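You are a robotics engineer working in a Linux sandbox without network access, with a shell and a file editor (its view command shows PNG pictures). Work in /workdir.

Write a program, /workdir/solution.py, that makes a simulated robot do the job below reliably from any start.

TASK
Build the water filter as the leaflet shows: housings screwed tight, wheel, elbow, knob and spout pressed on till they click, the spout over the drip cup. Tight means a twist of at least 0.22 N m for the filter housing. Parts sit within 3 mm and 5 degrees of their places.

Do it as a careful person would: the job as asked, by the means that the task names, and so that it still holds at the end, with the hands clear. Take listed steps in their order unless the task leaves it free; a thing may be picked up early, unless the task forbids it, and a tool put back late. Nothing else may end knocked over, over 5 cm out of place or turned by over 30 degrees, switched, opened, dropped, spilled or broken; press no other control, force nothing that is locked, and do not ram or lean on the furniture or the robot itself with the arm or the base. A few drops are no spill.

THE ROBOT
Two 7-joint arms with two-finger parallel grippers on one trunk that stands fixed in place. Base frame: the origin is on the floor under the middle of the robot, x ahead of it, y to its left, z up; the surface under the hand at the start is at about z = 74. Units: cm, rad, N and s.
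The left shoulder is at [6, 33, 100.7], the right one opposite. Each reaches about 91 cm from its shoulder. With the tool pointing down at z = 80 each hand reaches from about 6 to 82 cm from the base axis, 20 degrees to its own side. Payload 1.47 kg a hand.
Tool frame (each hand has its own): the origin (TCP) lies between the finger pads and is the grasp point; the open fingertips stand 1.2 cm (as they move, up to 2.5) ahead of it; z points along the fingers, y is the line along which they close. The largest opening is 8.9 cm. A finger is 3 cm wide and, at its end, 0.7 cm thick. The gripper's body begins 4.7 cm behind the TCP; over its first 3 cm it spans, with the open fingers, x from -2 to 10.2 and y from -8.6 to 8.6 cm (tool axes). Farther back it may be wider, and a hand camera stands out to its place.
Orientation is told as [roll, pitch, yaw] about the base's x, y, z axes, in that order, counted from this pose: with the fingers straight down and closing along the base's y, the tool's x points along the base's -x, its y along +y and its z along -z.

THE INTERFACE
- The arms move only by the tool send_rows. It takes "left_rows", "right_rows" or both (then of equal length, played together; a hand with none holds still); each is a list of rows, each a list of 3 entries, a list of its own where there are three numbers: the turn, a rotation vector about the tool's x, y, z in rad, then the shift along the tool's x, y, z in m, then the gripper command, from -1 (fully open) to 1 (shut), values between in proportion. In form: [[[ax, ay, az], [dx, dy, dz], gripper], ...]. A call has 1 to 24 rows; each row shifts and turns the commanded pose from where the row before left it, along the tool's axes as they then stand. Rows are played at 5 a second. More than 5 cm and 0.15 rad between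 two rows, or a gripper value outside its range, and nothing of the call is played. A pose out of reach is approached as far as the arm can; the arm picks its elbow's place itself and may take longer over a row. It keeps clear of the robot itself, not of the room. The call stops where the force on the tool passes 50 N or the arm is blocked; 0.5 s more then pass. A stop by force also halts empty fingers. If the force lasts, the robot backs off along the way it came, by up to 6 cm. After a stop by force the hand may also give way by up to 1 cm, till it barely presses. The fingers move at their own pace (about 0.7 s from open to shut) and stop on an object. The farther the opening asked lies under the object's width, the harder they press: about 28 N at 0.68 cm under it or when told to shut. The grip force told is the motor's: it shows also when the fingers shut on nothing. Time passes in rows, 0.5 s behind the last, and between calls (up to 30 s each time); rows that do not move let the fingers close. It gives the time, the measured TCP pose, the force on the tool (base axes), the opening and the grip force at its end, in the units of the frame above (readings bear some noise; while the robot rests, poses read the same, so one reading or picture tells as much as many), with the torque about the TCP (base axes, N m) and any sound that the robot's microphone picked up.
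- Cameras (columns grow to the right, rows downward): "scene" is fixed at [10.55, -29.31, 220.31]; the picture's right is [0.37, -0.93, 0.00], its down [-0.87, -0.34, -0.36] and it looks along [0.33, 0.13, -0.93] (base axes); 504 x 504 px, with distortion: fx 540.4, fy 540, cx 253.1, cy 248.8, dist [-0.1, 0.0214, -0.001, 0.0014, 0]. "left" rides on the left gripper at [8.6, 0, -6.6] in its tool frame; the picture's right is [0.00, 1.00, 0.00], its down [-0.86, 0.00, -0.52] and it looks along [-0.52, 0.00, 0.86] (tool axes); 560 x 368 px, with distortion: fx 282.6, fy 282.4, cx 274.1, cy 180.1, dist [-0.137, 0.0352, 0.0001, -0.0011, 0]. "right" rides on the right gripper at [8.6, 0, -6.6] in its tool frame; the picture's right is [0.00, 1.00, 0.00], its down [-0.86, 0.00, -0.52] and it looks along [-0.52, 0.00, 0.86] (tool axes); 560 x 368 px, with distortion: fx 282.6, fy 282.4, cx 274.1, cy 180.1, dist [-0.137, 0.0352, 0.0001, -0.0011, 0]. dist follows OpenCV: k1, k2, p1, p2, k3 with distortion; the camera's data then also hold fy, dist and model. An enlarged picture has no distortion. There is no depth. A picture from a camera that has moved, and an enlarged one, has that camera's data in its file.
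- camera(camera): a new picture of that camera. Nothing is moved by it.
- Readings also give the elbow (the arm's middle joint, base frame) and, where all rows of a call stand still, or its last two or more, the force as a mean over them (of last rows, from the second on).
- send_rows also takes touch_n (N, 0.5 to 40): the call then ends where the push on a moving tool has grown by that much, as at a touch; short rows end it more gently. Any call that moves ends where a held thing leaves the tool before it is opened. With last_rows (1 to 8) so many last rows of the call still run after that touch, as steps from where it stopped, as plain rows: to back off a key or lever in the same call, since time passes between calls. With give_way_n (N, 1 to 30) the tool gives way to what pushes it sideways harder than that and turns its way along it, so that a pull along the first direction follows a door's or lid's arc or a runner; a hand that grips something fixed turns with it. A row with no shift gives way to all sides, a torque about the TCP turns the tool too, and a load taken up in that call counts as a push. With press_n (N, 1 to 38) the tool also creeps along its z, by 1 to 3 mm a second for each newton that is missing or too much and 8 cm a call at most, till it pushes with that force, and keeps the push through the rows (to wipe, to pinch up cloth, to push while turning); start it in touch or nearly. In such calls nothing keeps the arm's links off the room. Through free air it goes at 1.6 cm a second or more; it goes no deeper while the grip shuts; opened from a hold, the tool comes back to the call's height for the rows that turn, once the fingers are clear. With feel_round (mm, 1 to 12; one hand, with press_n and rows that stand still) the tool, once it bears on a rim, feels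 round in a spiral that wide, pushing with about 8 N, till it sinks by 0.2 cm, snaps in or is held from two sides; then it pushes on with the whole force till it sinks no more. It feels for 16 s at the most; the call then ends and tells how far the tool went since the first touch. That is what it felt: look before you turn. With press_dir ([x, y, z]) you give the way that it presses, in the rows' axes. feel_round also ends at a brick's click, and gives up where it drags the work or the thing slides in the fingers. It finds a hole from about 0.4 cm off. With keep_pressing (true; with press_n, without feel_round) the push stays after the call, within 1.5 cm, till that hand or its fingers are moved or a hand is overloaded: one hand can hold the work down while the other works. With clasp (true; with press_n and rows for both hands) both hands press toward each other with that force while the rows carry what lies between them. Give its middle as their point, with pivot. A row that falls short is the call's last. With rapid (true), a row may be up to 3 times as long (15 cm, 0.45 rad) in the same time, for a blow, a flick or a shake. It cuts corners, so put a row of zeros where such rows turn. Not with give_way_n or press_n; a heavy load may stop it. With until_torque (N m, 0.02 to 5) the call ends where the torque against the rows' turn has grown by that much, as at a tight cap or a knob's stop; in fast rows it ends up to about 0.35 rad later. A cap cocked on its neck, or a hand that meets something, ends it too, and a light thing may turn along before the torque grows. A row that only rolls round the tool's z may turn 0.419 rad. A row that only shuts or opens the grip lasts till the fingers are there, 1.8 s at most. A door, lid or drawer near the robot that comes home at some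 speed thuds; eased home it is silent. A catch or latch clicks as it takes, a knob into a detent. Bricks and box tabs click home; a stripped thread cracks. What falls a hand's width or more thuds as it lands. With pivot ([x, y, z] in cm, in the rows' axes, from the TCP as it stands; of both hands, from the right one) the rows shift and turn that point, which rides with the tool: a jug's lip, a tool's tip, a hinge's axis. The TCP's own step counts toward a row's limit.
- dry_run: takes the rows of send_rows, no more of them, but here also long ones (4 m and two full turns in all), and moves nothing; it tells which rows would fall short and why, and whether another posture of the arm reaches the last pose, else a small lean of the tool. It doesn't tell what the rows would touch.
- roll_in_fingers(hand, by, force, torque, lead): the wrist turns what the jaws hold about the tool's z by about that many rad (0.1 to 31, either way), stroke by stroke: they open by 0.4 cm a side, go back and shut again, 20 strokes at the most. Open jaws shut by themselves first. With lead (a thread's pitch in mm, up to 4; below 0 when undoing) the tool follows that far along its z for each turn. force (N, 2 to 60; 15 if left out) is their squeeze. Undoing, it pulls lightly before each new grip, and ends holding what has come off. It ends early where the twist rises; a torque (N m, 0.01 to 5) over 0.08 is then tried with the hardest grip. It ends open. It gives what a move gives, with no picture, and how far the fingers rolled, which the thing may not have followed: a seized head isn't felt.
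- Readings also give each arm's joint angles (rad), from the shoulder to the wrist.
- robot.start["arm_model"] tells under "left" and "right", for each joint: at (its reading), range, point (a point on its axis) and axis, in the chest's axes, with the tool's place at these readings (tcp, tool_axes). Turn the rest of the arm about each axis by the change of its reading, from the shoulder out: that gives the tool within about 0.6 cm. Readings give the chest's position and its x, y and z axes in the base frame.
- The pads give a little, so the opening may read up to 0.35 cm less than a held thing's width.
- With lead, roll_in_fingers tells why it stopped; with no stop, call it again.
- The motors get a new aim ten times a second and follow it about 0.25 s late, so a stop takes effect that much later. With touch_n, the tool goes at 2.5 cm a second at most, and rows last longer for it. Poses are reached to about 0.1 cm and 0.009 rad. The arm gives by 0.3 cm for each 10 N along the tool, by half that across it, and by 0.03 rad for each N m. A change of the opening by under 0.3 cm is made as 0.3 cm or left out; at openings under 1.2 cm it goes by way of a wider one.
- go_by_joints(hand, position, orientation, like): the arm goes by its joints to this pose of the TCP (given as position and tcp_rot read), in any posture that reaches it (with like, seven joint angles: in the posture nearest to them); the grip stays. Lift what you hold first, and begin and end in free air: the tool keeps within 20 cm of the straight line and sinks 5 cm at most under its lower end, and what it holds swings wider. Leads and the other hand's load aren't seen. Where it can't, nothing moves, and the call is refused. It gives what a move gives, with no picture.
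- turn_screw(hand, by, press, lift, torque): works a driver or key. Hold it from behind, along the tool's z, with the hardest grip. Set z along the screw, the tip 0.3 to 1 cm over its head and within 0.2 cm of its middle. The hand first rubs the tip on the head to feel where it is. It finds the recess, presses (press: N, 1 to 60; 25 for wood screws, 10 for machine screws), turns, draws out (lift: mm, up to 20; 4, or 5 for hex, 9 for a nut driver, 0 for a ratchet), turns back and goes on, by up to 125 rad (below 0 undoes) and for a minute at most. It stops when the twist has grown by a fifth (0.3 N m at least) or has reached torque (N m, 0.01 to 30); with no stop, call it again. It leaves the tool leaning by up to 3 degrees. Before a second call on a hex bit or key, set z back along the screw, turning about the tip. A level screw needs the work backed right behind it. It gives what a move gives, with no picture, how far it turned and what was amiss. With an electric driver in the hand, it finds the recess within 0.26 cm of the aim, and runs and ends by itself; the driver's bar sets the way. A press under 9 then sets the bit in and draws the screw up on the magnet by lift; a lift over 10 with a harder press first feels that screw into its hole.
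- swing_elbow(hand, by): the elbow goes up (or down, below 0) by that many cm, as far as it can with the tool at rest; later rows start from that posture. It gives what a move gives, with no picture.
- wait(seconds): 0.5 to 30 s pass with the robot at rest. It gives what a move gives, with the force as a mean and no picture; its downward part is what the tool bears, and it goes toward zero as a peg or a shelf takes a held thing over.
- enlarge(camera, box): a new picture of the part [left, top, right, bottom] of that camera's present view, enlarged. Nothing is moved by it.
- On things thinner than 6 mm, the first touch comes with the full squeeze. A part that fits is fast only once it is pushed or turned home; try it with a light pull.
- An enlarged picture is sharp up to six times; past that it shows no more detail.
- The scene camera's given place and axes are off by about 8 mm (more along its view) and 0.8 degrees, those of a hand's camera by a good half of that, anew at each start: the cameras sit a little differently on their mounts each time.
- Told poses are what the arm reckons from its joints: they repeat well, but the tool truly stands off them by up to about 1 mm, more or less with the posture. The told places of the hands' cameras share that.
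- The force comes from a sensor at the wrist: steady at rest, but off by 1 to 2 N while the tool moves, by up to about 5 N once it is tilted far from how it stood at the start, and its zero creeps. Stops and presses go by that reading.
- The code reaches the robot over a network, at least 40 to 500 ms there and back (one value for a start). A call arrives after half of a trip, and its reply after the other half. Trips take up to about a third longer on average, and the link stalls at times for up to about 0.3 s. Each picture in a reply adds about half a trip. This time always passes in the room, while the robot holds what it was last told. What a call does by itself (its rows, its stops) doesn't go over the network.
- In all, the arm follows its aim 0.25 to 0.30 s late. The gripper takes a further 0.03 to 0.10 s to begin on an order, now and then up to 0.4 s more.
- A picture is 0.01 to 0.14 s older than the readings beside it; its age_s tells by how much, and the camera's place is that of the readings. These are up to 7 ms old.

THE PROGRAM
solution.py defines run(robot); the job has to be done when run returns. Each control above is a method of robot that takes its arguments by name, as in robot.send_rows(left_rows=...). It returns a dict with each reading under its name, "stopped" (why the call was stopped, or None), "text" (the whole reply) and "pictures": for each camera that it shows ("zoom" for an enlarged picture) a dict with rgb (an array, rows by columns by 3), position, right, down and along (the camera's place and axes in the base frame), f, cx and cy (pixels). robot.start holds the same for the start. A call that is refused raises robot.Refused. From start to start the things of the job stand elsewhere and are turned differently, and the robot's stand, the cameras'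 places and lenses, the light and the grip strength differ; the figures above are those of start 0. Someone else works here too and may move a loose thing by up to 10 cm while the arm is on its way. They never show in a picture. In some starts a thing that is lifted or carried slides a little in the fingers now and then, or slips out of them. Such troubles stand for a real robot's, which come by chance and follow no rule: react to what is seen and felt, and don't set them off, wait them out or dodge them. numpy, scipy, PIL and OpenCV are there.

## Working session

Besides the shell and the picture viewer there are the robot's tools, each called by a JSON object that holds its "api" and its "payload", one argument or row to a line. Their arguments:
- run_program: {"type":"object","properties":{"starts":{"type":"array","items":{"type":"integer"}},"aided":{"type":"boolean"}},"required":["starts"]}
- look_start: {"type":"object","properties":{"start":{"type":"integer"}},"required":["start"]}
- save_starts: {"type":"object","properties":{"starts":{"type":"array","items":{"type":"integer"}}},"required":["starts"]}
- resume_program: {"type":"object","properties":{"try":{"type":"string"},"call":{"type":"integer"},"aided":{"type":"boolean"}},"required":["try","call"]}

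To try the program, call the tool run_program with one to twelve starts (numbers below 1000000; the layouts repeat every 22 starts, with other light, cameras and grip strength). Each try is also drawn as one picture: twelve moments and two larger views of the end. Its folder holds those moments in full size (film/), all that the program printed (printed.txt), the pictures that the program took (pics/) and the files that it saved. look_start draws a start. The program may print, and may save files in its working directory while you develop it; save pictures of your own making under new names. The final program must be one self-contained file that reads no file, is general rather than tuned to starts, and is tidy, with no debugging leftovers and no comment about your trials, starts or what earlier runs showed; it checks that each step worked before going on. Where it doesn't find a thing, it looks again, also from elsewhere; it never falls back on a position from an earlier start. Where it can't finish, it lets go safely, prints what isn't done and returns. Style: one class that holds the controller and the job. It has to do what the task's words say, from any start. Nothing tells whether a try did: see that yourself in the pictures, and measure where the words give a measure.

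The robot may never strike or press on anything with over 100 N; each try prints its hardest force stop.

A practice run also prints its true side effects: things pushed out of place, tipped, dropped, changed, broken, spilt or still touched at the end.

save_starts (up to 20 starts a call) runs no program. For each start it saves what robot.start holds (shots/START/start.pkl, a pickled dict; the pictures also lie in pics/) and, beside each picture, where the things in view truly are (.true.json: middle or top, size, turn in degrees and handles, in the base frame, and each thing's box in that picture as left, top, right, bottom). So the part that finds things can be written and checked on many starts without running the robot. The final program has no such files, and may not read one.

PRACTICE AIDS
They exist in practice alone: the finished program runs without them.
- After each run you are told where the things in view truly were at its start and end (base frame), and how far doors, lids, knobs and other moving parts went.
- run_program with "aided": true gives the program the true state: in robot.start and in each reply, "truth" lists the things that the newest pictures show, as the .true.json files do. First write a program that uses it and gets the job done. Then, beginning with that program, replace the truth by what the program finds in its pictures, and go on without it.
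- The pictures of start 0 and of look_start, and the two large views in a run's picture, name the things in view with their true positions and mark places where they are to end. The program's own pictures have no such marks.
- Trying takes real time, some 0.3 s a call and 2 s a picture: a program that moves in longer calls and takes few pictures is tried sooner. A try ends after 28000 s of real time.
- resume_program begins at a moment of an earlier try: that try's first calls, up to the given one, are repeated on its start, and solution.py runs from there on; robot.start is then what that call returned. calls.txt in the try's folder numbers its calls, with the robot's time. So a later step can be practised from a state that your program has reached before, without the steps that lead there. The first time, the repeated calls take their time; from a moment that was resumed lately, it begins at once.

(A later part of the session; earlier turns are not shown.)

```bash
cd /workdir; cat src/g_handling.py src/b_parts.py
```

```text
    # ------------------------------------------------------------ handling

    def holding(self):
        """Whether the fingers still stand on the load."""
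        return abs(self.gap(self.hand) - self.load.grasp.width) < 0.45

    def load_frame(self):
        return self.tool(self.hand) @ self.load.in_hand

    def refit_load(self, view):
        """Fits the load's pose in the fingers to a new view."""
        load, (x, y, z) = self.load, view.tool[:3, :3].T
        self.among_others([view], load)
        fits = []
        for play, sunk in ((1, 0), (6, 0), (4, 0.6)):
            freedoms = freedoms_of([0.3 * x, 0.03 * y, 0.06 * play * Z], [0.015 * play * y, 0.01 * play * x, 0.01 * play * z])
            frame = fit_edges([view], load.kind.shape, shifted(load.frame, -sunk * Z), freedoms, 0.2 + 0.1 * play, 0.12)[0]
            fits.append((agreement([view], load.kind, frame) - 0.04 * (play > 1) - 0.05 * sunk, frame))
            self.note("load", (frame - load.frame)[:3, 3] @ view.tool[:3, :3], turn_vector(frame[:3, :3] @ load.frame[:3, :3].T) @ view.tool[:3, :3], round(fits[-1][0], 2))
        frame = max(fits, key=lambda fit: fit[0])[1]
        if not self.holding():
            raise Failure(f"the {load.kind.name} left the fingers")
        load.frame, load.in_hand = frame, inverse(view.tool) @ frame

    def roomy_opening(self, thing, tool, width, plays):
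        """The widest of these openings for which the fingers have room beside a thing."""
        relief, openings = self.relief(thing), np.minimum(width + np.array(plays), WIDEST).round(1)
        costs = [crowding(relief, carry(tool, hand_points(opening)), (BLOCKED, 1, 0, 0)) for opening in openings]
        costs = np.array(costs) - 0.5 * np.array(plays)
        return openings[costs.argmin() if costs.min() < BLOCKED / 2 else -1]

    def take(self, move):
        """Grips a thing where a last look from above it shows it to be."""
        thing, hand, grasp = move.thing, move.hand, move.grasp
        self.note("TAKE", thing.kind.name, hand, "cost", round(move.cost, 1), "lean", round(np.degrees(angle_between(move.frame[:3, :3] @ grasp.tool[:3, 2], -Z))), "w", grasp.width, thing.frame[:3, 3])
        thing.frame, tool = move.frame, move.frame @ grasp.tool
        self.set_opening(hand, self.roomy_opening(thing, tool, grasp.width, (2.4, 2.0, 1.6, 1.3, 1.0)))
        self.travel(hand, move.joints, raised(tool, HOVER))
        self.expect(thing, self.picture(hand))
        self.glide(hand, raised(thing.frame @ grasp.tool, 3.5), touch_n=12)
        if self.state["stopped"] or self.glide(hand, thing.frame @ grasp.tool, 0.6, touch_n=6):
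            shun(thing.kind, grasp)
            raise Failure(f"the fingers met something on their way to the {thing.kind.name}", thing)
        self.set_opening(hand, 0)
        thing.hand, thing.grasp, thing.in_hand, self.load = hand, grasp, inverse(self.tool(hand)) @ thing.frame, thing
        thing.in_hand[1, 3] = inverse(grasp.tool)[1, 3]
        if grasp.is_rough:
            grasp.width = max(self.gap(hand), 0.9)
        if not self.holding():
            shun(thing.kind, grasp)
            raise Failure(f"the fingers did not close on the {thing.kind.name}")

    def lift(self, rise):
        if self.glide(self.hand, shifted(self.tool(self.hand), Z * rise), 1.5, touch_n=15) or not self.holding():
            raise Failure(f"the {self.load.kind.name} did not come up")

    def bring_over(self, goals, rise):
        """Carries the load to above the handiest of the goals, which it returns."""
        load = self.load
        grasp = SimpleNamespace(tool=inverse(load.in_hand), width=load.grasp.width)
        costs, ends, joints = reach_for(self.arms[load.hand], self.relief(), shifted(goals, 0.25 * Z), [grasp], (0, 0.7), rise)
        if costs[0] >= BLOCKED:
            raise Failure(f"the {load.kind.name} cannot be brought to its place")
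        self.travel(load.hand, joints[0])
        return goals[ends[0]]

    def move_load(self, frame, step=2.5, **options):
        return self.glide(self.hand, frame @ inverse(self.load.in_hand), step, **options)

    def lower(self, goal, beyond, force=5):
        """Lowers the load to the goal and on, till it touches; tells how far above the goal it is then."""
        self.move_load(shifted(goal, -Z * beyond), 0.2, touch_n=force)
        if not self.holding():
            raise Failure(f"the {self.load.kind.name} left the fingers")
        self.note("height", (self.load_frame() - goal)[:3, 3])
        return (self.load_frame() - goal)[2, 3]

    def let_go(self):
        load, tool = self.load, self.tool(self.hand)
        load.frame, self.load = self.load_frame(), None
        plays = (0.5,) if load.kind is RING else (2.4, 1.6, 1.0, 0.7)
        self.set_opening(self.hand, self.roomy_opening(load, tool, load.grasp.width, plays))
        backed = [] if lifts_off(load, tool, self.openings[self.hand]) else [tool @ pose(-5 * Z)]
        for stop in (*backed, raised([tool, *backed][-1], HOVER)):
            if self.glide(self.hand, stop, 1.5, touch_n=6):
                raise Failure(f"the fingers caught on the {load.kind.name}", load)

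    def set_down(self, goals):
        """Puts the load down on the table, at one of the goals."""
        load = self.load
        goal = self.bring_over(goals, 3)
        self.refit_load(self.picture(self.hand))
        if self.move_load(shifted(goal, 0.8 * Z), touch_n=8) or self.lower(goal, 0.8) > 0.6:
            raise Failure(f"something is in the way of the {load.kind.name}")
        self.let_go()
        load.frame, load.flat, load.score = goal, True, SURE
        self.expect(load, self.picture(self.hand))

    def turn_in_place(self, move, turns):
        """Grips a thing and takes it through these turns about its own axis."""
        self.take(move)
        tools = move.thing.frame @ turns @ inverse(move.thing.in_hand)
        if self.pass_through(self.hand, tools, touch_n=12):
            raise Failure(f"the {move.thing.kind.name} does not turn")
        self.let_go()
        self.expect(move.thing, self.picture(self.hand))

    def insert(self, seat):
        """Lowers the load into its seat, aiming by what the hand's camera shows of both."""
        goal = self.bring_over(goals_at(self.base, seat), seat.depth + 2.5)
        on_base = inverse(self.base.frame) @ goal
        for _ in range(3):
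            for _ in range(2):
                view = self.picture(self.hand)
                self.expect(self.base, view, reach=0.3)
                self.refit_load(view)
                goal = self.base.frame @ on_base
                self.note("off", (goal - self.load.frame)[:3, 3])
                self.move_load(shifted(goal, Z * (seat.depth + 0.4)), 1.0, touch_n=8)
            height = self.lower(goal, 0.0 if seat.kind is RING else 0.6)
            if height > 0.3 + 0.2 * seat.clicks and seat.kind is not RING:
                down = -Z @ self.tool(self.hand)[:3, :3]
                self.send(self.hand, [STILL] * 3, press_n=8, feel_round=3, press_dir=down.tolist())
                height = (self.load_frame() - goal)[2, 3]
                self.note("height", height)
            if height < 0.5 + 0.2 * seat.clicks + 0.6 * (seat.kind is RING):
                return goal
            self.lift(seat.depth + 1.5 - height)
        raise Failure(f"the {seat.kind.name} does not go into its place")

    def press_ring_down(self, ring, seat):
        """Wipes a ring's high side off the collar that it hangs on, with the shut fingertips, and presses it down."""
        frame, uphill = self.base.frame @ seat.frame, unit(Z - ring.frame[:3, 2] * ring.frame[2, 2])
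        out, top = unit(uphill * (1, 1, 0)), middle_of(ring) + 2.65 * uphill + 0.3 * Z
        move = best_move(self.arms, thing_at(STRIP, pose(top, axes_along(Z, out))), self.relief(ring))
        if move is None:
            raise Failure("no hand can press the sealing ring down")
        hand, tool, seen_at = move.hand, move.frame @ move.grasp.tool, middle_of(ring)
        self.set_opening(hand, 4)
        self.travel(hand, move.joints)
        self.expect(ring, self.picture(hand))
        tool, stroke = shifted(tool, middle_of(ring) - seen_at), (frame[:3, 3] - middle_of(ring)) * (1, 1, 0) + 0.7 * out
        self.set_opening(hand, 0)
        self.glide(hand, shifted(tool, 1.5 * Z), touch_n=8)
        self.glide(hand, shifted(tool, -1.2 * Z), 0.15, touch_n=2)
        self.glide(hand, shifted(self.tool(hand), stroke), 0.25, press_n=3, press_dir=(-Z @ tool[:3, :3]).tolist())
        self.glide(hand, shifted(self.tool(hand), -1.6 * Z), 0.2, touch_n=5)
        self.note("height of ring", (self.tool(hand) - tool)[:3, 3])
        self.glide(hand, shifted(self.tool(hand), HOVER * Z), touch_n=8)
        self.set_opening(hand, 5)
        self.check_placed(ring, frame)

    def press_home(self, seat):
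        """Pushes the load on, harder and harder, till it clicks."""
        down = (-Z @ self.tool(self.hand)[:3, :3]).tolist()
        for force in (16, 22, 28, 36):
            if not among(seat, self.fast):
                self.send(self.hand, [STILL] * 5, press_n=force, press_dir=down)
        if not among(seat, self.fast):
            raise Failure(f"the {seat.kind.name} did not click")

    def screw_tight(self, housing, seat):
        move = best_move(self.arms, housing, self.relief(housing), choice=straight_grasps(HOUSING))
        if move is None:
            raise Failure("the housing cannot be gripped from above")
        self.take(move)
        for _ in range(3):
            if self.call("roll_in_fingers", hand=self.hand, by=31, torque=TIGHT, lead=1.8):
                break
        if "torque asked" in (self.state["stopped"] or ""):
            self.fast.append(seat)
        self.let_go()
        self.check_placed(housing, self.base.frame @ seat.frame)


# ---------------------------------------------------------------- the kit

COLOURS = {  # brightness, warmth and greenness beside the table's wood: means, then spreads
    "wood": ((-0.1, 0.03, 0.0), (0.7, 0.17, 0.06)), "white": ((0.4, -0.5, -0.04), (0.35, 0.18, 0.06)),
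    "grey": ((-0.3, -0.6, -0.05), (0.35, 0.15, 0.06)), "black": ((-0.75, -0.53, -0.06), (0.45, 0.18, 0.06)),
    "glass": ((0.05, -0.72, -0.03), (0.3, 0.18, 0.06)), "chrome": ((0.1, -0.48, -0.04), (0.7, 0.22, 0.07)),
    "blue": ((-0.4, -1.42, -0.1), (0.5, 0.35, 0.12)), "red": ((-0.25, 0.4, -0.36), (0.5, 0.3, 0.14)),
    "orange": ((-0.25, 0.48, -0.1), (0.5, 0.2, 0.07)), "yellow": ((0.0, 0.65, 0.3), (0.5, 0.35, 0.14)),
    "green": ((-0.5, -0.8, 0.45), (0.5, 0.35, 0.2))}
UPRIGHT, SIDE, OTHER_SIDE, OVER = (0, 0, 0), (0, 90, 0), (0, -90, 0), (0, 180, 0)


def hold(width, span, floors, spins=(0.0,), at=(0, 0, 0), turned=(0, 0, 0), cost=0.0, is_firm=True):
    """A line that the jaws can close on: its width, its span, and the floors the fingers may reach down to.

    A part can be pressed home only by a firm hold.
    """
    return SimpleNamespace(width=width, span=span, floors=floors, spins=spins, cost=cost, is_firm=is_firm,
                           frame=pose(at, turn(np.radians(turned))))


def clears(shape, tool, gap):
    """Whether the hand, at this pose in a shape's frame, stays off the shape."""
    return distance_to(hand_shape(gap), carry(inverse(tool), shape.skin[:500])).min() > 0


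def grasps_of(shape, holds, leans=range(-90, 91, 15), setbacks=(0, 0.75, 1.5)):
    """The tool poses in which a shape can be gripped, the best first."""
    grasps = []
    for hold, lean, back in product(holds, np.radians(leans), setbacks):
        side, tip, axes = 1 if lean >= 0 else -1, fingertip(hold.width), turn(Y * lean) @ FINGERS_DOWN
        for (rank, floor), spin in product(enumerate(hold.floors), hold.spins):
            corner = np.array([side * (1.55 * np.cos(2 * lean) + back), 0, floor])
            tool = pose(corner - axes @ [-1.55 * side, 0, tip], axes)
            x, _, z = carry(inverse(tool), np.outer(np.linspace(*hold.span, 20), Z)).T
            covered = np.mean((np.abs(x) < 1.3) & (z < tip) & (z > tip - 4.3))
            tool = hold.frame @ yawed((0, 0, 0), spin) @ tool
            if covered > 0.45 and clears(shape, tool, hold.width + 0.3):
                cost = hold.cost + 0.5 * rank + 1.5 * abs(lean) + 0.3 * (side < 0) + 0.5 * back + 2 * (1 - covered)
                grasps.append(SimpleNamespace(tool=tool, width=hold.width, cost=cost, is_firm=hold.is_firm, is_rough=False))
    return sorted(grasps, key=lambda grasp: grasp.cost)


def shun(kind, failed):
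    """Makes a grasp that went wrong, and those like it, a later choice."""
    for grasp in kind.grasps:
        grasp.cost += 2 * (grasp.width == failed.width and np.abs(grasp.tool - failed.tool)[:3, :3].max() < 0.4)
    kind.grasps.sort(key=lambda grasp: grasp.cost)


def straight_grasps(kind):
    return [grasp for grasp in kind.grasps if grasp.tool[2, 2] < -0.999]


def rough_grasps(thing):
    """Grasps across a thing's outline as it lies, from any side; it may turn as the jaws close."""
    points, holds = carry(thing.frame, thing.kind.shape.skin), []
    low, top = points[:, 2].min(), points[:, 2].max()
    floor = max(low + 0.2, (low + top) / 2 - 0.6)
    for spin, offset in product(np.arange(12) * np.pi / 12, (0, -0.7, 0.7)):
        x, y, _ = (points @ turn(Z * spin)).T
        if np.ptp(y) < WIDEST - 1.2:
            middle = turn(Z * spin) @ (x.mean() + offset, (y.min() + y.max()) / 2, 0)
            holds.append(hold(round(np.ptp(y), 1), (floor, min(top, floor + 2)), (floor,), (spin, spin + np.pi), middle,
                              cost=np.ptp(y) + 2 * abs(offset)))
            holds[-1].frame = inverse(thing.frame) @ holds[-1].frame
    grasps = grasps_of(thing.kind.shape, holds, (0, 15, 30, -30, 45), [0])
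    return [SimpleNamespace(**{**vars(grasp), "is_rough": True}) for grasp in grasps]


def kind(name, holds=(), symmetry=24, rests=(UPRIGHT,), tumbles=(), raised=(), reversible=False, **solids):
    """A kind of thing, with its solids by colour.

    rests are the turns that it may be laid out in on the table, tumbles those that it may fall into,
    raised the heights at which it may stand on a holder, twins the moves after which it looks the same.
    """
    shape = shape_of([solid for group in solids.values() for solid in group])
    coats = [skin(shape_of(group), 0.2) for group in solids.values()]
    tints = np.repeat([list(COLOURS).index(colour) for colour in solids], [len(coat) for coat in coats])
    order = np.random.default_rng(0).permutation(len(tints))
    shape.skin, shape.tints = np.vstack(coats)[order], tints[order]
    rests, tumbles = ([pose(-Z * (shape.skin @ tilt[2]).min() * (tilt[2, 2] < 1), tilt) for tilt in map(turn, np.radians(turns))]
                      for turns in (rests, tumbles))
    flips = [np.eye(4), pose(Z * shape.skin[:, 2].max(), turn(Y * np.pi))][:1 + reversible]
    return SimpleNamespace(name=name, solids=solids, shape=shape, middle=shape.skin.mean(0), symmetry=symmetry,
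                           rests=rests, tumbles=tumbles, raised=[pose(Z * height) for height in raised],
                           grasps=grasps_of(shape, holds), twins=np.vstack([flip @ turns_of(symmetry) for flip in flips]))


def strip_to_press():
    """A kind of thing whose grasps set the lower edge of the shut fingertips on it."""
    strip = kind("strip to press on", symmetry=2, grey=[tube(0, 0.1, 0.1)])
    for lean in np.radians((0, 15, -15, 30, -30, 50)):
        axes = turn(Y * lean) @ FINGERS_DOWN
        tool = pose(-axes @ (-1.55 * np.sign(lean), 0, fingertip(0)), axes)
        strip.grasps.append(SimpleNamespace(tool=tool, width=0.0, cost=4 * abs(lean)))
    return strip


def bend(middle, radius, first, last, thickness):
    """A pipe's bend in the y-z plane, as short tubes."""
    angles = np.linspace(first, last, 5)
    knots = middle + radius * np.c_[0 * angles, np.cos(angles), np.sin(angles)]
    return [tube(0, np.linalg.norm(b - a), thickness, at=a, along=b - a, has_rims=False) for a, b in zip(knots, knots[1:])]


STAGES = [np.array([x, 0.6, 0]) for x in (-10.83, -2.53, 5.77)]
INLET, OUTLET = np.array([-16.22, 0.6, 0]), np.array([13.59, 2.0, 0])
VALVE, HOLDER = np.array([16.02, -2.79, 0]), np.array([13.59, -8.4, 0])

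BASE = kind("base", symmetry=1,
            white=[box((-18.02, -4.75, 0.45), (18.02, 4.75, 2.52)), box((-17.7, -4.44, 2.5), (17.7, 4.44, 2.8), has_rims=False),
                   tube(2.8, 4.7, 1.09, 0.6, OUTLET), tube(2.8, 4.32, 0.99, 0.48, INLET),
                   tube(0.3, 1.4, 3.43, 2.96, HOLDER), tube(0.3, 0.7, 2.96, at=HOLDER, has_rims=False),
                   *(tube(2.8, 4.29, 2.24, 1.93, at) for at in STAGES)],
            blue=[tube(2.8, 4.57, 0.61, at=at) for at in STAGES],
            chrome=[tube(2.8, 3.2, 0.86, at=VALVE), tube(3.2, 4.23, 0.4, at=VALVE)])
RING = kind("sealing ring", [hold(0.98, (0.08, 0.5), (0.08,), (0, np.pi), Y * 2.26)], raised=[1.2], reversible=True,
            red=[tube(0, 0.4, 2.78, 2.32)])
SEDIMENT, CARBON, MINERAL = (
    kind(f"{name} cartridge", [hold(3.56, (4.4, 7), (4.4,)), hold(3.56, (2.4, 5), (2.4,), cost=1.0)], rests=[UPRIGHT, SIDE],
         reversible=True, **{colour: [tube(0, 6.87, 1.78, 0.64)]})
    for name, colour in (("sediment", "white"), ("carbon", "black"), ("mineral", "orange")))
CAP = kind("cartridge cap", [hold(1.38, (1.25, 2.15), (1.25,)), hold(4.32, (0.25, 1), (0.25,), cost=1.0),
                             hold(4.32, (-0.75, 0), (-0.75, -1.2), turned=OVER, cost=2.0)], tumbles=[(0, 144, 0)],
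           blue=[*hollow(0, 0.98, 2.16, 1.88, 0.68), tube(0.98, 2.12, 0.68)])
HOUSING = kind("filter housing", [hold(5.5, (7.1, 9.25), (7.1,)), hold(5.38, (3.6, 6.2), (3.6,), cost=1.0),
                                  hold(5.38, (-3.4, -0.8), (-3.4,), turned=OVER, cost=2.0)], rests=[UPRIGHT, SIDE],
               glass=[tube(0, 6.97, 2.69)], white=[tube(6.97, 9.3, 2.75), tube(9.3, 10.72, 0.59)])
BAR = kind("top bar", [hold(2.56, (1.2, 2.75), (1.2,), np.arange(6) * np.pi / 6)], symmetry=2, tumbles=[(90, 0, 0)],
           blue=[tube(0, 2.72, 1.3, 0.64), *(solid for side in (-1, 1) for solid in (
               tube(0, 1.12, 1.3, 0.64, X * side * 8.3), box((side * 4.15 - 3.1, -0.79, 0.1), (side * 4.15 + 3.1, 0.79, 1.04))))])
KNOB = kind("knob", [hold(2.34, (0.5, 2.0), (0.5,)), hold(2.34, (-1.5, 0), (-1.5,), turned=OVER, cost=2.0)],
            rests=[UPRIGHT, SIDE], tumbles=[OVER], green=hollow(0, 1.98, 1.17, 0.4, 1.3))
WHEEL = kind("wheel", [hold(3.2, (1.1, 2.1), (1.1, 0.5)), hold(3.2, (-2.05, -1.05), (-2.05, -2.7), turned=OVER, cost=2.0),
                       hold(2.15, (-0.5, 0.5), (-0.7,), at=Z * 1.07, turned=(90, 0, 0), cost=2.5)],
             rests=[UPRIGHT, SIDE, OVER], raised=[1.4], yellow=[tube(0, 1.0, 0.59), tube(1.0, 2.11, 1.61)])
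ELBOW = kind("elbow", [hold(1.8, (1.6, 3.5), (1.6,), (np.pi / 2, -np.pi / 2)),
                       hold(3.3, (2.0, 3.35), (1.6, 1.0, 0.4), (0, np.pi), Y * 0.74, cost=0.5),
                       *(hold(3.3, (-0.6, 0.6), (-0.75,), (0, np.pi), (0, 0.74, 2.67), side, 1.5) for side in (SIDE, OTHER_SIDE)),
                       *(hold(3.55, (-0.45, 0.45), (-0.75,), (np.pi / 2, -np.pi / 2), Z * 1.78, side, 2.5) for side in (SIDE, OTHER_SIDE)),
                       *(hold(width, (-0.35, 0.35), (-0.75,), (spin, spin + np.pi), at, side, 3.0) for side in (SIDE, OTHER_SIDE)
                         for width, spin, at in ((1.0, 0, Z * 0.35), (1.46, np.pi / 2, (0, 1.9, 2.67))))],
             symmetry=1, rests=[SIDE, OTHER_SIDE], raised=[1.13],
             grey=[tube(0, 1.27, 0.5), tube(1.27, 3.55, 0.9),
                   tube(0.6, 2.05, 0.63, at=Z * 2.67, along=Y, has_rims=False),
                   tube(2.05, 2.39, 0.73, at=Z * 2.67, along=Y, has_rims=False)])
COLLAR = kind("spout collar", [hold(3.54, (0.25, 1.3), (0.25,)), hold(3.54, (-1.3, 0), (-1.3,), turned=OVER, cost=2.0)],
              tumbles=[(0, 111, 0), OVER], chrome=[tube(0, 1.3, 1.75, 1.13), tube(1.3, 1.92, 1.42, 1.13)])
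CUP = kind("drip cup", [hold(5.82, (0.9, 2.15), (0.9,)), hold(5.82, (-1.6, 0), (-1.6,), turned=OVER, cost=2.0)],
           tumbles=[SIDE, OVER], grey=hollow(2.13, 0, 2.91, 2.6, 1.83))
GRID = kind("drip grid", [hold(5.1, (1.7, 2.55), (1.9, 0.5)), hold(5.1, (-2, 0), (-2,), turned=OVER, cost=2.0)],
            tumbles=[SIDE, OVER], chrome=hollow(0, 2.5, 2.54, 2.3, 2.3))
SPOUT = kind("spout", [hold(1.2, (7.6, 10.6), (7.5,), [-np.pi / 2]), hold(1.2, (7.6, 10.6), (7.5,), [np.pi / 2], cost=5.0),
                       *(hold(1.2, (12.4, 13.6), (11.5,), (np.pi / 2, -np.pi / 2), Y * y, cost=2.0, is_firm=False) for y in (-4.5, -6.5)),
                       hold(1.2, (5, 7.5), (5,), (0, np.pi), cost=6.0, is_firm=False)],
             symmetry=1, rests=[SIDE, OTHER_SIDE], raised=[0.6],
             chrome=[tube(0, 1.8, 0.6), tube(1.8, 2.3, 1.3), tube(2.3, 10, 0.6, has_rims=False),
                     *bend(np.array([0, -3, 10]), 3, 0, np.pi / 2, 0.6),
                     tube(3, 7.5, 0.6, at=Z * 13, along=-Y, has_rims=False),
                     *bend(np.array([0, -7.5, 10]), 3, np.pi / 2, np.pi, 0.6),
                     tube(8.4, 10, 0.6, at=Y * -10.5, has_rims=False)])
STAND = kind("spout's stand", symmetry=1, wood=[box((-2.55, -17.8, 0), (2.55, 2.5, 2.4))],
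             black=[tube(2.4, 2.41, 0.56, at=Y * -9.7), tube(2.4, 2.41, 0.66, at=Y * -15.2)])
NEXT_KIT = kind("kit next to the filter's", symmetry=1, wood=[box((-1.7, -4.9, 0), (6.6, 16, 2.4))],
                green=[tube(2.4, 7.7, 0.5, at=Y * y) for y in (0, 6, 12)],
                chrome=[tube(2.4, top, radius, at=(4.7, y, 0), has_rims=False)
                        for top, radius in ((10, 1.3), (14.9, 0.7)) for y in (-3.1, 2.9, 8.9)],
                white=[box((12.6, -8.2, 0), (21.1, -3.8, 8.2)), box((12.5, 0.1, 0), (24.7, 16, 1.5))])
STRIP = strip_to_press()
SEARCH_ORDER = [[BAR, RING, CAP, MINERAL, KNOB, WHEEL, HOUSING], [CUP, SEDIMENT, CARBON, GRID, COLLAR], [ELBOW, SPOUT]]


def thing_at(kind, frame, score=1.0, flat=True):
    """A thing as it is known: where it is, how sure that is, and whether it rests on the table or a holder."""
    return SimpleNamespace(kind=kind, frame=frame, score=score, flat=flat)


def among(item, items):
    return any(item is other for other in items)


def seat(kind, at, height, depth, drop=0.0, clicks=False):
    """A part's place on the base, how deep it goes in there, and how far above it the fingers let go."""
    frame = pose(at + Z * height)
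    return SimpleNamespace(kind=kind, frame=frame, frames=frame @ turns_of(kind.symmetry), depth=depth, drop=drop, clicks=clicks)


TIGHT = 0.3
SEATS = [*(seat(RING, at, 2.8, 0.2, drop=1.65) for at in STAGES),
         *(seat(kind, at, 2.8, 1.8) for kind, at in zip((SEDIMENT, CARBON, MINERAL), STAGES)),
         *(seat(CAP, at, 9.0, 0.8) for at in STAGES),
         *(seat(HOUSING, at, 3.3, 7.5, drop=0.6) for at in STAGES),
         seat(BAR, STAGES[1], 12.68, 1.4), seat(KNOB, VALVE, 3.1, 1.2, clicks=True),
         seat(ELBOW, INLET, 3.05, 1.3, clicks=True), seat(WHEEL, STAGES[1], 14.45, 1.0, clicks=True),
         seat(COLLAR, OUTLET, 2.8, 1.95), seat(CUP, HOLDER, 0.77, 0.7), seat(GRID, HOLDER, 1.15, 1.8),
         seat(SPOUT, OUTLET, 2.9, 1.9, clicks=True)]


def built(seats):
    """The base with a part in each of these seats, as one kind of thing."""
    solids = dict(BASE.solids)
    for seat in seats:
        for colour, group in seat.kind.solids.items():
            solids[colour] = solids.get(colour, []) + [solid._replace(frame=seat.frame @ solid.frame) for solid in group]
    return kind("base", symmetry=1, **solids)


def last_seat(kind):
    return [seat for seat in SEATS if seat.kind is kind][-1]
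```

```bash
cd /workdir; cat src/f_finding.py
```

```text
    def among_others(self, views, thing=None):
        """The views, told what may hide this thing in them."""
        for view in views:
            view.blockers = [(other.kind.shape, other.frame) for other in self.others(thing)]
        return views

    def views_of(self, point, distance, count=2, hands=HANDS):
        views = []
        for _ in range(count):
            views.append(self.look_at(point, distance, hands, views))
        return views

    def close_views(self, thing):
        return self.views_of(middle_of(thing), 19 + np.ptp(thing.kind.shape.skin, axis=0).max() / 2)

    def look_round(self, earlier=()):
        """Views that cover the table, unlike the earlier ones."""
        views = []
        for hand, spots in (("right", ((46, -30), (82, -32), (80, -30), (56, -4))),
                            ("left", ((56, 4), (80, 30), (82, 32), (46, 28)))):
            for spot in spots:
                near = [view for view in views[-1:] if spot[0] > 70] + list(earlier[len(views):len(views) + 1])
                views.append(self.look_at(np.array([*spot, TABLE]), 42, [hand], near))
        for _ in range(3):
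            unseen = (np.abs(MAP - [64, -6]) < [34, 52]).all(-1)
            for view in views:
                pixels, steepness = from_above(view, 0)
                unseen &= (sample(view.clear, pixels) == 0) | (steepness < 0.55)
            unseen = cv2.GaussianBlur(np.float32(unseen), (0, 0), 4 / MAP_CELL)
            if unseen.max() > 0.2:
                spot = MAP[np.unravel_index(unseen.argmax(), MAP_SIZE)].clip((40, -44), (88, 40))
                views.append(self.look_at(np.array([*spot, TABLE]), 40, earlier=views))
        return views

    def loose(self, kind=None):
        """The known parts that are not built in; all, or those of a kind."""
        return [thing for thing in self.things if thing.kind is (kind or thing.kind) and thing.kind.grasps]

    def open_seats(self):
        return [seat for seat in SEATS if not among(seat, self.filled)]

    def set_filled(self, seats):
        self.filled, self.base.kind = seats, built(seats)

    def lacking(self, kind):
        return sum(seat.kind is kind for seat in self.open_seats()) - len(self.loose(kind))

    def in_doubt(self):
        return any(self.lacking(seat.kind) for seat in SEATS) or any(thing.score < SURE for thing in self.loose())

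    def accept(self, found):
        """Adds the best of these finds, as far as parts are lacking."""
        for thing in sorted(found, key=lambda thing: -thing.score):
            if self.lacking(thing.kind) and not overlaps(thing, self.loose()):
                self.things.append(thing)

    def search(self, views, within=True, tumbled=False):
        """Adds those of the lacking parts that the views show for sure, and returns the likely finds."""
        likely = []
        for group in SEARCH_ORDER:
            wanted = [kind for kind in group if self.lacking(kind)]
            maps_at = colour_maps(views, self.things, self.room) if wanted else None
            for kind in wanted:
                taken = footprints([thing for thing in self.things if thing.kind is not STAND], 0.4)
                allowed = (self.room == 0) & (tumbled | (MAP[..., 0] > 28)) & within & (~taken | (kind is SPOUT))
                found = find(self.among_others(views), maps_at, kind, self.lacking(kind), allowed, tumbled)
                self.note("found", kind.name, *['(%.1f %.1f %.1f) up %.1f s %.2f' % (*t.frame[:3, 3], t.frame[2, 2], t.score) for t in found[:4]])
                likely += found[:self.lacking(kind) + 2]
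                self.accept(thing for thing in found if thing.score > SURE)
        return likely

    def confirm(self):
        """Has a closer look at the parts that were not seen for sure."""
        doubtful = [thing for thing in self.loose() if thing.score < SURE]
        looks = [(self.views_of(middle_of(thing), 26), footprints([thing], 4)) for thing in doubtful]
        self.things = self.others(*doubtful)
        self.accept([thing for views, within in looks for thing in self.search(views, within)])

    def find_base(self, views):
        """Finds the base in the views; where they do not show it, more are added from elsewhere."""
        kind = built(self.filled)
        self.things = self.others(self.base)
        for _ in range(3):
            found = find(self.among_others(views), colour_maps(views, [], self.room), kind, 1, self.room == 0)
            if found:
                self.base = found[0]
                self.things.append(self.base)
                return
            views += self.look_round(views)
        raise Failure("the base is not to be seen")

    def calibrate(self, views, distance):
        """Adds two views of the base for each hand, and fits the base and the cameras' places on the hands to all."""
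        middle = carry(self.base.frame, STAGES[1] + 4 * Z)
        for hand in sorted(HANDS, key=lambda hand: hand != self.hand):
            views += self.views_of(middle, distance, 2, [hand])
        for reach in (0.8, 0.3, 0.15):
            self.base.frame = fit_edges(self.among_others(views, self.base), BASE.shape, self.base.frame,
                                        freedoms_of([X, Y], [Z * 0.03]), reach, 0.4, list(self.lenses.values()))[0]
        self.note("lenses", *[lens.error * [1, 1, 1, 20, 20, 20] for lens in self.lenses.values()])

    def survey(self):
        """Finds the room, the kit and the true places of the cameras on the hands."""
        views = self.look_round()
        self.room = room_of(bare_table(views)[0])
        self.find_base(views)
        self.ground = TABLE + on_floor(np.maximum(self.room, 14))
        self.calibrate(views, 27)
        kits = next_kit(self.among_others(views), self.room)
        self.things, self.room = self.things + kits, np.maximum(self.room, far_corner(kits))
        self.accept(self.search(views))
        self.ground = ground_of(views, self.things, self.room)
        self.calibrate(views, 17)
        self.confirm()
        if self.in_doubt():
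            views += self.look_round(views)
            self.review(views)
        for spout in self.loose(SPOUT):
            guess = shifted(spout.frame, Z * (TABLE - spout.frame[2, 3]))
            self.things.append(thing_at(STAND, settled(self.among_others(views), STAND, [guess], 0.5)[0]))
        self.ground = ground_of(views, self.things, self.room)

    def refit(self, thing, views, reach=0.4, loosely=False):
        """Fits a thing's place to new views, loosely its height and tilt too; tells if they allow that it is there."""
        shape, size = thing.kind.shape, thing.kind.shape.half.max()
        views = [view for view in self.among_others(views, thing) if len(faces_shown(view, thing.kind, thing.frame)) > 8 + size
                 and len(visible_edges(view, shape, thing.frame, 0.3)[0]) > 8 + 2 * size]
        if not views:
            return True
        turns = [] if is_round(thing.kind, thing.frame) else [Z * reach / size / 3]
        freedoms = freedoms_of([reach * X, reach * Y], turns)
        if loosely:
            freedoms = freedoms_of([0.1 * X, 0.1 * Y, reach * Z], [0.03 * X, 0.03 * Y, *turns])
        frame = fit_edges(views, shape, thing.frame, freedoms, reach, min(size ** 0.5 / 10, 0.25))[0]
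        score = agreement(views, thing.kind, frame)
        self.note("refit", thing.kind.name, (frame - thing.frame)[:3, 3], round(score, 2))
        is_there = score > max(LIKELY, thing.score / 2)
        thing.frame, thing.score = (frame, max(score, thing.score)) if is_there else (thing.frame, 0.0)
        return is_there

    def expect(self, thing, view, **options):
        if not self.refit(thing, [view], **options):
            raise Failure(f"the {thing.kind.name} is not where it should be", thing)

    def check_placed(self, thing, frame):
        """Looks how a part sits that the hand has just left at this pose on the base."""
        view, on_base = self.picture(self.hand), inverse(self.base.frame) @ frame
        thing.frame, thing.flat, thing.score = frame, False, SURE
        self.expect(self.base, view, reach=0.2)
        thing.frame = self.base.frame @ on_base
        if thing.kind is RING:
            views = self.among_others([view, self.look_at(frame[:3, 3], 22, [self.hand], [view])], thing)
            hanging = thing.frame @ turns_of(6) @ pose(0.6 * Z, turn(0.25 * X))
            thing.frame, thing.score = best_fit(views, RING, [thing.frame, *hanging])
            if thing.score < FAIR:
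                raise Failure("the sealing ring is not where it should be", thing)
        else:
            self.expect(thing, view, loosely=True)
        self.note("PLACED", thing.kind.name, (inverse(self.base.frame) @ thing.frame)[:3, 3], "tilt", np.degrees(angle_between(thing.frame[:3, 2], Z)).round(1),
                  "yaw", np.degrees(heading((inverse(self.base.frame) @ thing.frame)[:, 0])).round(1), round(thing.score, 2))

    def shows_in_seat(self, seat, views, default):
        """How well the views bear out a part in this seat; the default where they cannot tell."""
        frame = self.base.frame @ seat.frame
        for view in views:
            view.blockers = [(BASE.shape, self.base.frame), *((thing.kind.shape, thing.frame) for thing in self.loose()),
                             *((other.kind.shape, self.base.frame @ other.frame) for other in self.filled if other is not seat)]
        showing = [view for view in views if unblocked(view, carry(frame, seat.kind.shape.skin[:60])).mean() > 0.4]
        if not showing:
            return default
        return agreement(showing, seat.kind, fit_edges(showing, seat.kind.shape, frame, freedoms_of(0.1 * np.eye(3)), 0.2)[0])

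    def check_seats(self, views):
        """Counts a seat as open again where its part has gone."""
        kept = []
        for seat in self.filled[::-1]:
            is_covered = any(np.linalg.norm((other.frame - seat.frame)[:2, 3]) < 1 for other in kept)
            self.note("SEATS", seat.kind.name, None if is_covered else self.shows_in_seat(seat, views, None))
            if (is_covered or self.shows_in_seat(seat, views, 1) > LIKELY
                    or self.shows_in_seat(seat, self.close_views(thing_at(seat.kind, self.base.frame @ seat.frame)), 1) > 0.22):
                kept.insert(0, seat)
        self.set_filled(kept)

    def fallen(self, views, kind, point, reach, hints=()):
        """The likeliest pose near the point of a lacking part, in whatever way it lies."""
        heights = relief_of(TABLE + on_floor(200 * np.sign(self.room)), self.things)[..., 0]
        thing = find_fallen(self.among_others(views), kind, heights, point, reach, hints)
        self.note("FALLEN", kind.name, middle_of(thing), "tilt", np.degrees(angle_between(thing.frame[:3, 2], Z)).round(), round(thing.score, 2), "flat", thing.flat, "reach", reach)
        return thing

    def examine(self, finds):
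        """Has a close look at finds, the likeliest first, and adds those that it bears out, as they prove to lie."""
        examined = []
        for thing in sorted(finds, key=lambda thing: -thing.score):
            same_kind = [other for other in examined if other.kind is thing.kind]
            if thing.score > LIKELY and self.lacking(thing.kind) and not overlaps(thing, self.loose() + same_kind):
                self.things.append(thing)
                views = self.close_views(thing)
                self.things = self.others(thing)
                examined.append(self.fallen(views, thing.kind, middle_of(thing), 3, [thing.frame]))
                self.accept(other for other in examined[-1:] if other.score > SURE + 0.05)
        self.accept(thing for thing in examined if thing.score > FAIR)

    def verify(self, thing, views):
        """Tells if a thing lies as it was known to; where the views do not bear that out, close ones are added."""
        points = carry(thing.frame, thing.kind.shape.skin[:30])
        showing = [view for view in self.among_others(views, thing) if unblocked(view, points).mean() > 0.6]
        if thing.score and self.refit(thing, showing and best_views(showing, thing.frame, thing.kind), loosely=not thing.flat):
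            return True
        views += self.close_views(thing)
        return self.refit(thing, views[-2:], loosely=not thing.flat)

    def review(self, views, point=None):
        """Checks what is known against the views, and searches anew for all parts in doubt, also round the point."""
        if not self.verify(self.base, views):
            self.find_base(views + self.look_round(views))
            self.refit(self.base, self.close_views(self.base), 0.8)
        for thing in self.loose():
            self.verify(thing, views)
        self.check_seats(views)
        finds = [thing for thing in self.loose() if thing.score < SURE]
        self.things = self.others(*finds)
        for seat in filter(lambda seat: self.lacking(seat.kind), self.open_seats()):
            finds.append(thing_at(seat.kind, self.base.frame @ seat.frame, self.shows_in_seat(seat, views, 0), flat=False))
            if point is not None and seat is last_seat(seat.kind):
                finds.append(self.fallen(views, seat.kind, point, 14))
        known = self.others()
        finds += self.search(views, tumbled=True)
        self.things = known
        self.examine(finds)

    def look_again(self, point, suspect):
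        """Brings what is known up to date: round the point, then on the whole table and along the base."""
        if among(suspect, self.loose()):
            self.things, suspect.score = self.others(suspect), SURE
            self.examine([suspect])
        self.review(self.views_of(point * (1, 1, 0) + Z * (TABLE + 3), 31, 3), point)
        if self.in_doubt():
            self.review(self.look_round(views))
        for along in (-10, 10):
            if self.in_doubt():
                point = carry(self.base.frame, (along, 0, 3))
                self.review(self.views_of(point, 31, 4), point)

    def note(self, *words):
        pass
```

```bash
cd /workdir; cat dev/o.sh dev/b.sh; grep -n -e "PLACED sealing" -e FAILURE -e "FALLEN sealing" -e "SEATED sealing" runs/034_start26/out.txt | head -40; grep -h "PLACED sealing" runs/03[1-4]_start*/out.txt | cut -c1-120 | head -90
```

```text
grep -v -e route -e 'go_b.*[0-9] *$' -e 'z \[1.2' -e '^[0-9]* send . .* g [0-9.]* [0-9.]* *$' -e '^[0-9]* pic' -e '    found' -e SEATED /workdir/runs/$1*/out.txt | sed "s|.workdir.ck.*||" | sed 's/  */ /g;s/\[ /[/g' | cut -c1-${2:-220}
grep -e PLACED -e TRUE -e FALLEN -e ENOUGH -e LACKING -e SEATS -e ROUTE -e PLUCK -e TAKE -e FAIL -e STAGE -e PARK -e height -e REFUSED -e Error -e real -e heard -e 'left the tool' /workdir/runs/$1*/out.txt | sed "s|.workdir.ck.*||" | sed 's/  */ /g;s/\[ /[/g' | cut -c1-${2:-200}
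149:    PLACED sealing ring [-10.73   0.6    2.65] tilt 2.8 yaw 0.0 0.61
151:    SEATED sealing ring
189:    PLACED sealing ring [-2.49  0.58  3.46] tilt 12.6 yaw -162.8 0.92
213:    PLACED sealing ring [-2.51  0.68  2.87] tilt 6.6 yaw 59.2 0.71
215:    SEATED sealing ring
257:    PLACED sealing ring [5.75 0.57 3.67] tilt 19.2 yaw -86.6 0.9
281:    PLACED sealing ring [5.77 0.68 2.92] tilt 14.8 yaw 59.1 0.65
283:    FAILURE no hand can press the sealing ring down
311:    FAILURE no hand can press the sealing ring down
337:    FAILURE no hand can press the sealing ring down
364:    FAILURE no hand can press the sealing ring down
390:    FAILURE no hand can press the sealing ring down
416:    FAILURE no hand can press the sealing ring down
449:    FAILURE no hand can press the sealing ring down
480:    FAILURE no hand can press the sealing ring down
    PLACED sealing ring [-10.83   0.57   2.67] tilt 2.5 yaw 90.0 0.71
    PLACED sealing ring [-2.53  0.64  2.66] tilt 0.5 yaw -0.0 0.8
    PLACED sealing ring [5.75 0.6  2.74] tilt 1.3 yaw -0.0 0.73
    PLACED sealing ring [-10.74   0.65   2.8 ] tilt 3.2 yaw 0.0 0.72
    PLACED sealing ring [-2.56  0.57  2.86] tilt 6.2 yaw 89.4 0.6
    PLACED sealing ring [5.79 0.68 2.67] tilt 1.4 yaw 0.0 0.74
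    PLACED sealing ring [-2.53  0.68  2.8 ] tilt 4.7 yaw 29.5 0.61
    PLACED sealing ring [-10.74   0.65   2.79] tilt 3.3 yaw -0.7 0.6
    PLACED sealing ring [-2.57  0.68  3.  ] tilt 14.9 yaw 61.1 0.66
    PLACED sealing ring [-2.49  0.73  2.78] tilt 3.7 yaw 0.0 0.63
    PLACED sealing ring [5.71 0.58 2.75] tilt 6.1 yaw 119.7 0.67
    PLACED sealing ring [-10.81   0.68   2.7 ] tilt 1.3 yaw -0.0 0.66
    PLACED sealing ring [-2.51  0.64  3.42] tilt 9.1 yaw 15.1 0.84
    PLACED sealing ring [-2.48  0.63  2.69] tilt 2.5 yaw 0.0 0.62
    PLACED sealing ring [5.79 0.58 2.61] tilt 1.1 yaw 150.0 0.63
    PLACED sealing ring [-10.83   0.62   2.7 ] tilt 2.9 yaw -179.9 0.54
    PLACED sealing ring [-2.57  0.69  2.86] tilt 8.3 yaw -59.5 0.53
    PLACED sealing ring [-2.62  0.68  2.8 ] tilt 4.4 yaw 119.7 0.54
    PLACED sealing ring [5.8  0.61 3.44] tilt 11.5 yaw -58.1 0.95
    PLACED sealing ring [5.77 0.63 2.71] tilt 5.4 yaw -119.7 0.56
    PLACED sealing ring [-10.85   0.64   3.54] tilt 11.1 yaw 1.5 0.93
    PLACED sealing ring [-10.83   0.66   2.87] tilt 6.3 yaw 119.5 0.65
    PLACED sealing ring [-2.54  0.63  2.83] tilt 2.0 yaw -0.0 0.61
    PLACED sealing ring [5.77 0.6  3.64] tilt 15.1 yaw -121.6 0.91
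    PLACED sealing ring [5.77 0.54 2.86] tilt 6.5 yaw 60.4 0.68
    PLACED sealing ring [-10.85   0.54   3.12] tilt 11.8 yaw 60.5 0.52
    PLACED sealing ring [-10.87   0.55   2.88] tilt 6.2 yaw 120.3 0.53
    PLACED sealing ring [-2.52  0.66  2.83] tilt 6.4 yaw 45.3 0.58
    PLACED sealing ring [5.82 0.59 2.62] tilt 2.2 yaw 0.0 0.63
    PLACED sealing ring [-10.81   0.57   2.74] tilt 1.9 yaw 90.0 0.72
    PLACED sealing ring [-2.5   0.61  2.69] tilt 2.3 yaw 0.0 0.65
    PLACED sealing ring [5.75 0.58 2.75] tilt 1.9 yaw -0.1 0.71
    PLACED sealing ring [-10.82   0.71   2.91] tilt 6.0 yaw -1.2 0.57
    PLACED sealing ring [-2.46  0.61  3.55] tilt 14.6 yaw -46.6 0.92
    PLACED sealing ring [-2.53  0.57  2.9 ] tilt 6.4 yaw 119.7 0.42
    PLACED sealing ring [5.79 0.55 3.35] tilt 8.5 yaw 135.2 0.68
    PLACED sealing ring [5.76 0.56 2.91] tilt 4.6 yaw -179.5 0.48
    PLACED sealing ring [-10.74   0.57   2.73] tilt 4.0 yaw 0.0 0.55
    PLACED sealing ring [-2.51  0.63  3.51] tilt 14.4 yaw -29.9 0.93
    PLACED sealing ring [-2.55  0.65  2.79] tilt 5.2 yaw 120.3 0.68
    PLACED sealing ring [5.85 0.52 2.65] tilt 3.0 yaw 150.0 0.62
    PLACED sealing ring [-10.9    0.64   2.86] tilt 3.5 yaw 179.8 0.58
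    PLACED sealing ring [-2.59  0.65  3.67] tilt 15.4 yaw 3.0 0.94
    PLACED sealing ring [-2.53  0.64  2.8 ] tilt 2.3 yaw 0.0 0.59
    PLACED sealing ring [5.71 0.51 2.75] tilt 4.8 yaw -179.9 0.69
    PLACED sealing ring [-10.82   0.65   2.77] tilt 2.0 yaw -0.0 0.78
    PLACED sealing ring [-2.56  0.63  2.73] tilt 2.3 yaw -0.0 0.69
    PLACED sealing ring [5.76 0.64 3.7 ] tilt 14.6 yaw -107.2 0.91
    PLACED sealing ring [5.8  0.55 2.69] tilt 1.3 yaw -0.0 0.62
    PLACED sealing ring [-10.74   0.53   2.77] tilt 6.1 yaw -179.5 0.71
    PLACED sealing ring [-2.59  0.64  2.73] tilt 3.7 yaw -0.1 0.88
    PLACED sealing ring [5.79 0.66 2.65] tilt 1.0 yaw 120.0 0.64
    PLACED sealing ring [-10.77   0.61   3.53] tilt 13.3 yaw -118.8 0.93
    PLACED sealing ring [-10.74   0.6    3.12] tilt 13.6 yaw 60.3 0.61
    PLACED sealing ring [-10.75   0.6    2.58] tilt 2.3 yaw -0.0 0.61
    PLACED sealing ring [-2.51  0.56  2.69] tilt 2.7 yaw 90.0 0.51
    PLACED sealing ring [5.84 0.63 3.35] tilt 10.7 yaw -1.1 0.84
    PLACED sealing ring [5.81 0.62 2.69] tilt 2.1 yaw 0.0 0.59
    PLACED sealing ring [-10.91   0.57   2.86] tilt 4.8 yaw 89.8 0.62
    PLACED sealing ring [-2.49  0.59  3.56] tilt 13.3 yaw -120.0 0.92
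    PLACED sealing ring [-2.5   0.55  2.6 ] tilt 4.0 yaw 0.0 0.66
    PLACED sealing ring [5.76 0.56 2.68] tilt 2.1 yaw -0.0 0.76
    PLACED sealing ring [-10.78   0.66   2.84] tilt 4.0 yaw 0.0 0.56
    PLACED sealing ring [-2.48  0.65  2.85] tilt 4.7 yaw 29.4 0.48
    PLACED sealing ring [5.86 0.54 3.83] tilt 19.7 yaw 74.6 0.73
    PLACED sealing ring [5.7  0.64 2.87] tilt 5.3 yaw 119.9 0.46
    PLACED sealing ring [-10.73   0.6    2.65] tilt 2.8 yaw 0.0 0.61
    PLACED sealing ring [-2.49  0.58  3.46] tilt 12.6 yaw -162.8 0.92
    PLACED sealing ring [-2.51  0.68  2.87] tilt 6.6 yaw 59.2 0.71
    PLACED sealing ring [5.75 0.57 3.67] tilt 19.2 yaw -86.6 0.9
    PLACED sealing ring [5.77 0.68 2.92] tilt 14.8 yaw 59.1 0.65
    PLACED sealing ring [-10.84   0.66   2.91] tilt 6.0 yaw -0.5 0.52
    PLACED sealing ring [-2.58  0.64  2.65] tilt 2.3 yaw 0.0 0.56
    PLACED sealing ring [5.73 0.69 3.56] tilt 13.9 yaw 0.6 0.95
    PLACED sealing ring [5.75 0.61 2.79] tilt 2.5 yaw 180.0 0.56
    PLACED sealing ring [-10.85   0.62   2.87] tilt 2.4 yaw -0.0 0.72
    PLACED sealing ring [-2.49  0.57  3.5 ] tilt 11.0 yaw -179.0 0.95
    PLACED sealing ring [-2.51  0.58  2.78] tilt 1.8 yaw -0.0 0.61
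    PLACED sealing ring [5.77 0.6  2.74] tilt 1.1 yaw 120.0 0.61
    PLACED sealing ring [-10.82   0.65   2.75] tilt 2.8 yaw -0.0 0.65
    PLACED sealing ring [-2.6   0.61  2.87] tilt 6.6 yaw 89.5 0.5
    PLACED sealing ring [5.73 0.69 3.5 ] tilt 10.1 yaw 0.2 0.86
    PLACED sealing ring [5.77 0.59 2.86] tilt 6.0 yaw -179.6 0.54
    PLACED sealing ring [-10.89   0.56   2.87] tilt 6.4 yaw 104.7 0.49
    PLACED sealing ring [-2.53  0.51  2.91] tilt 5.9 yaw 90.6 0.47
    PLACED sealing ring [5.66 0.76 3.21] tilt 8.2 yaw -59.9 0.62
    PLACED sealing ring [-10.79   0.64   2.85] tilt 4.4 yaw -0.1 0.71
    PLACED sealing ring [-2.5   0.64  2.83] tilt 5.3 yaw -0.1 0.7
    PLACED sealing ring [5.75 0.45 2.93] tilt 6.4 yaw 135.3 0.61
```

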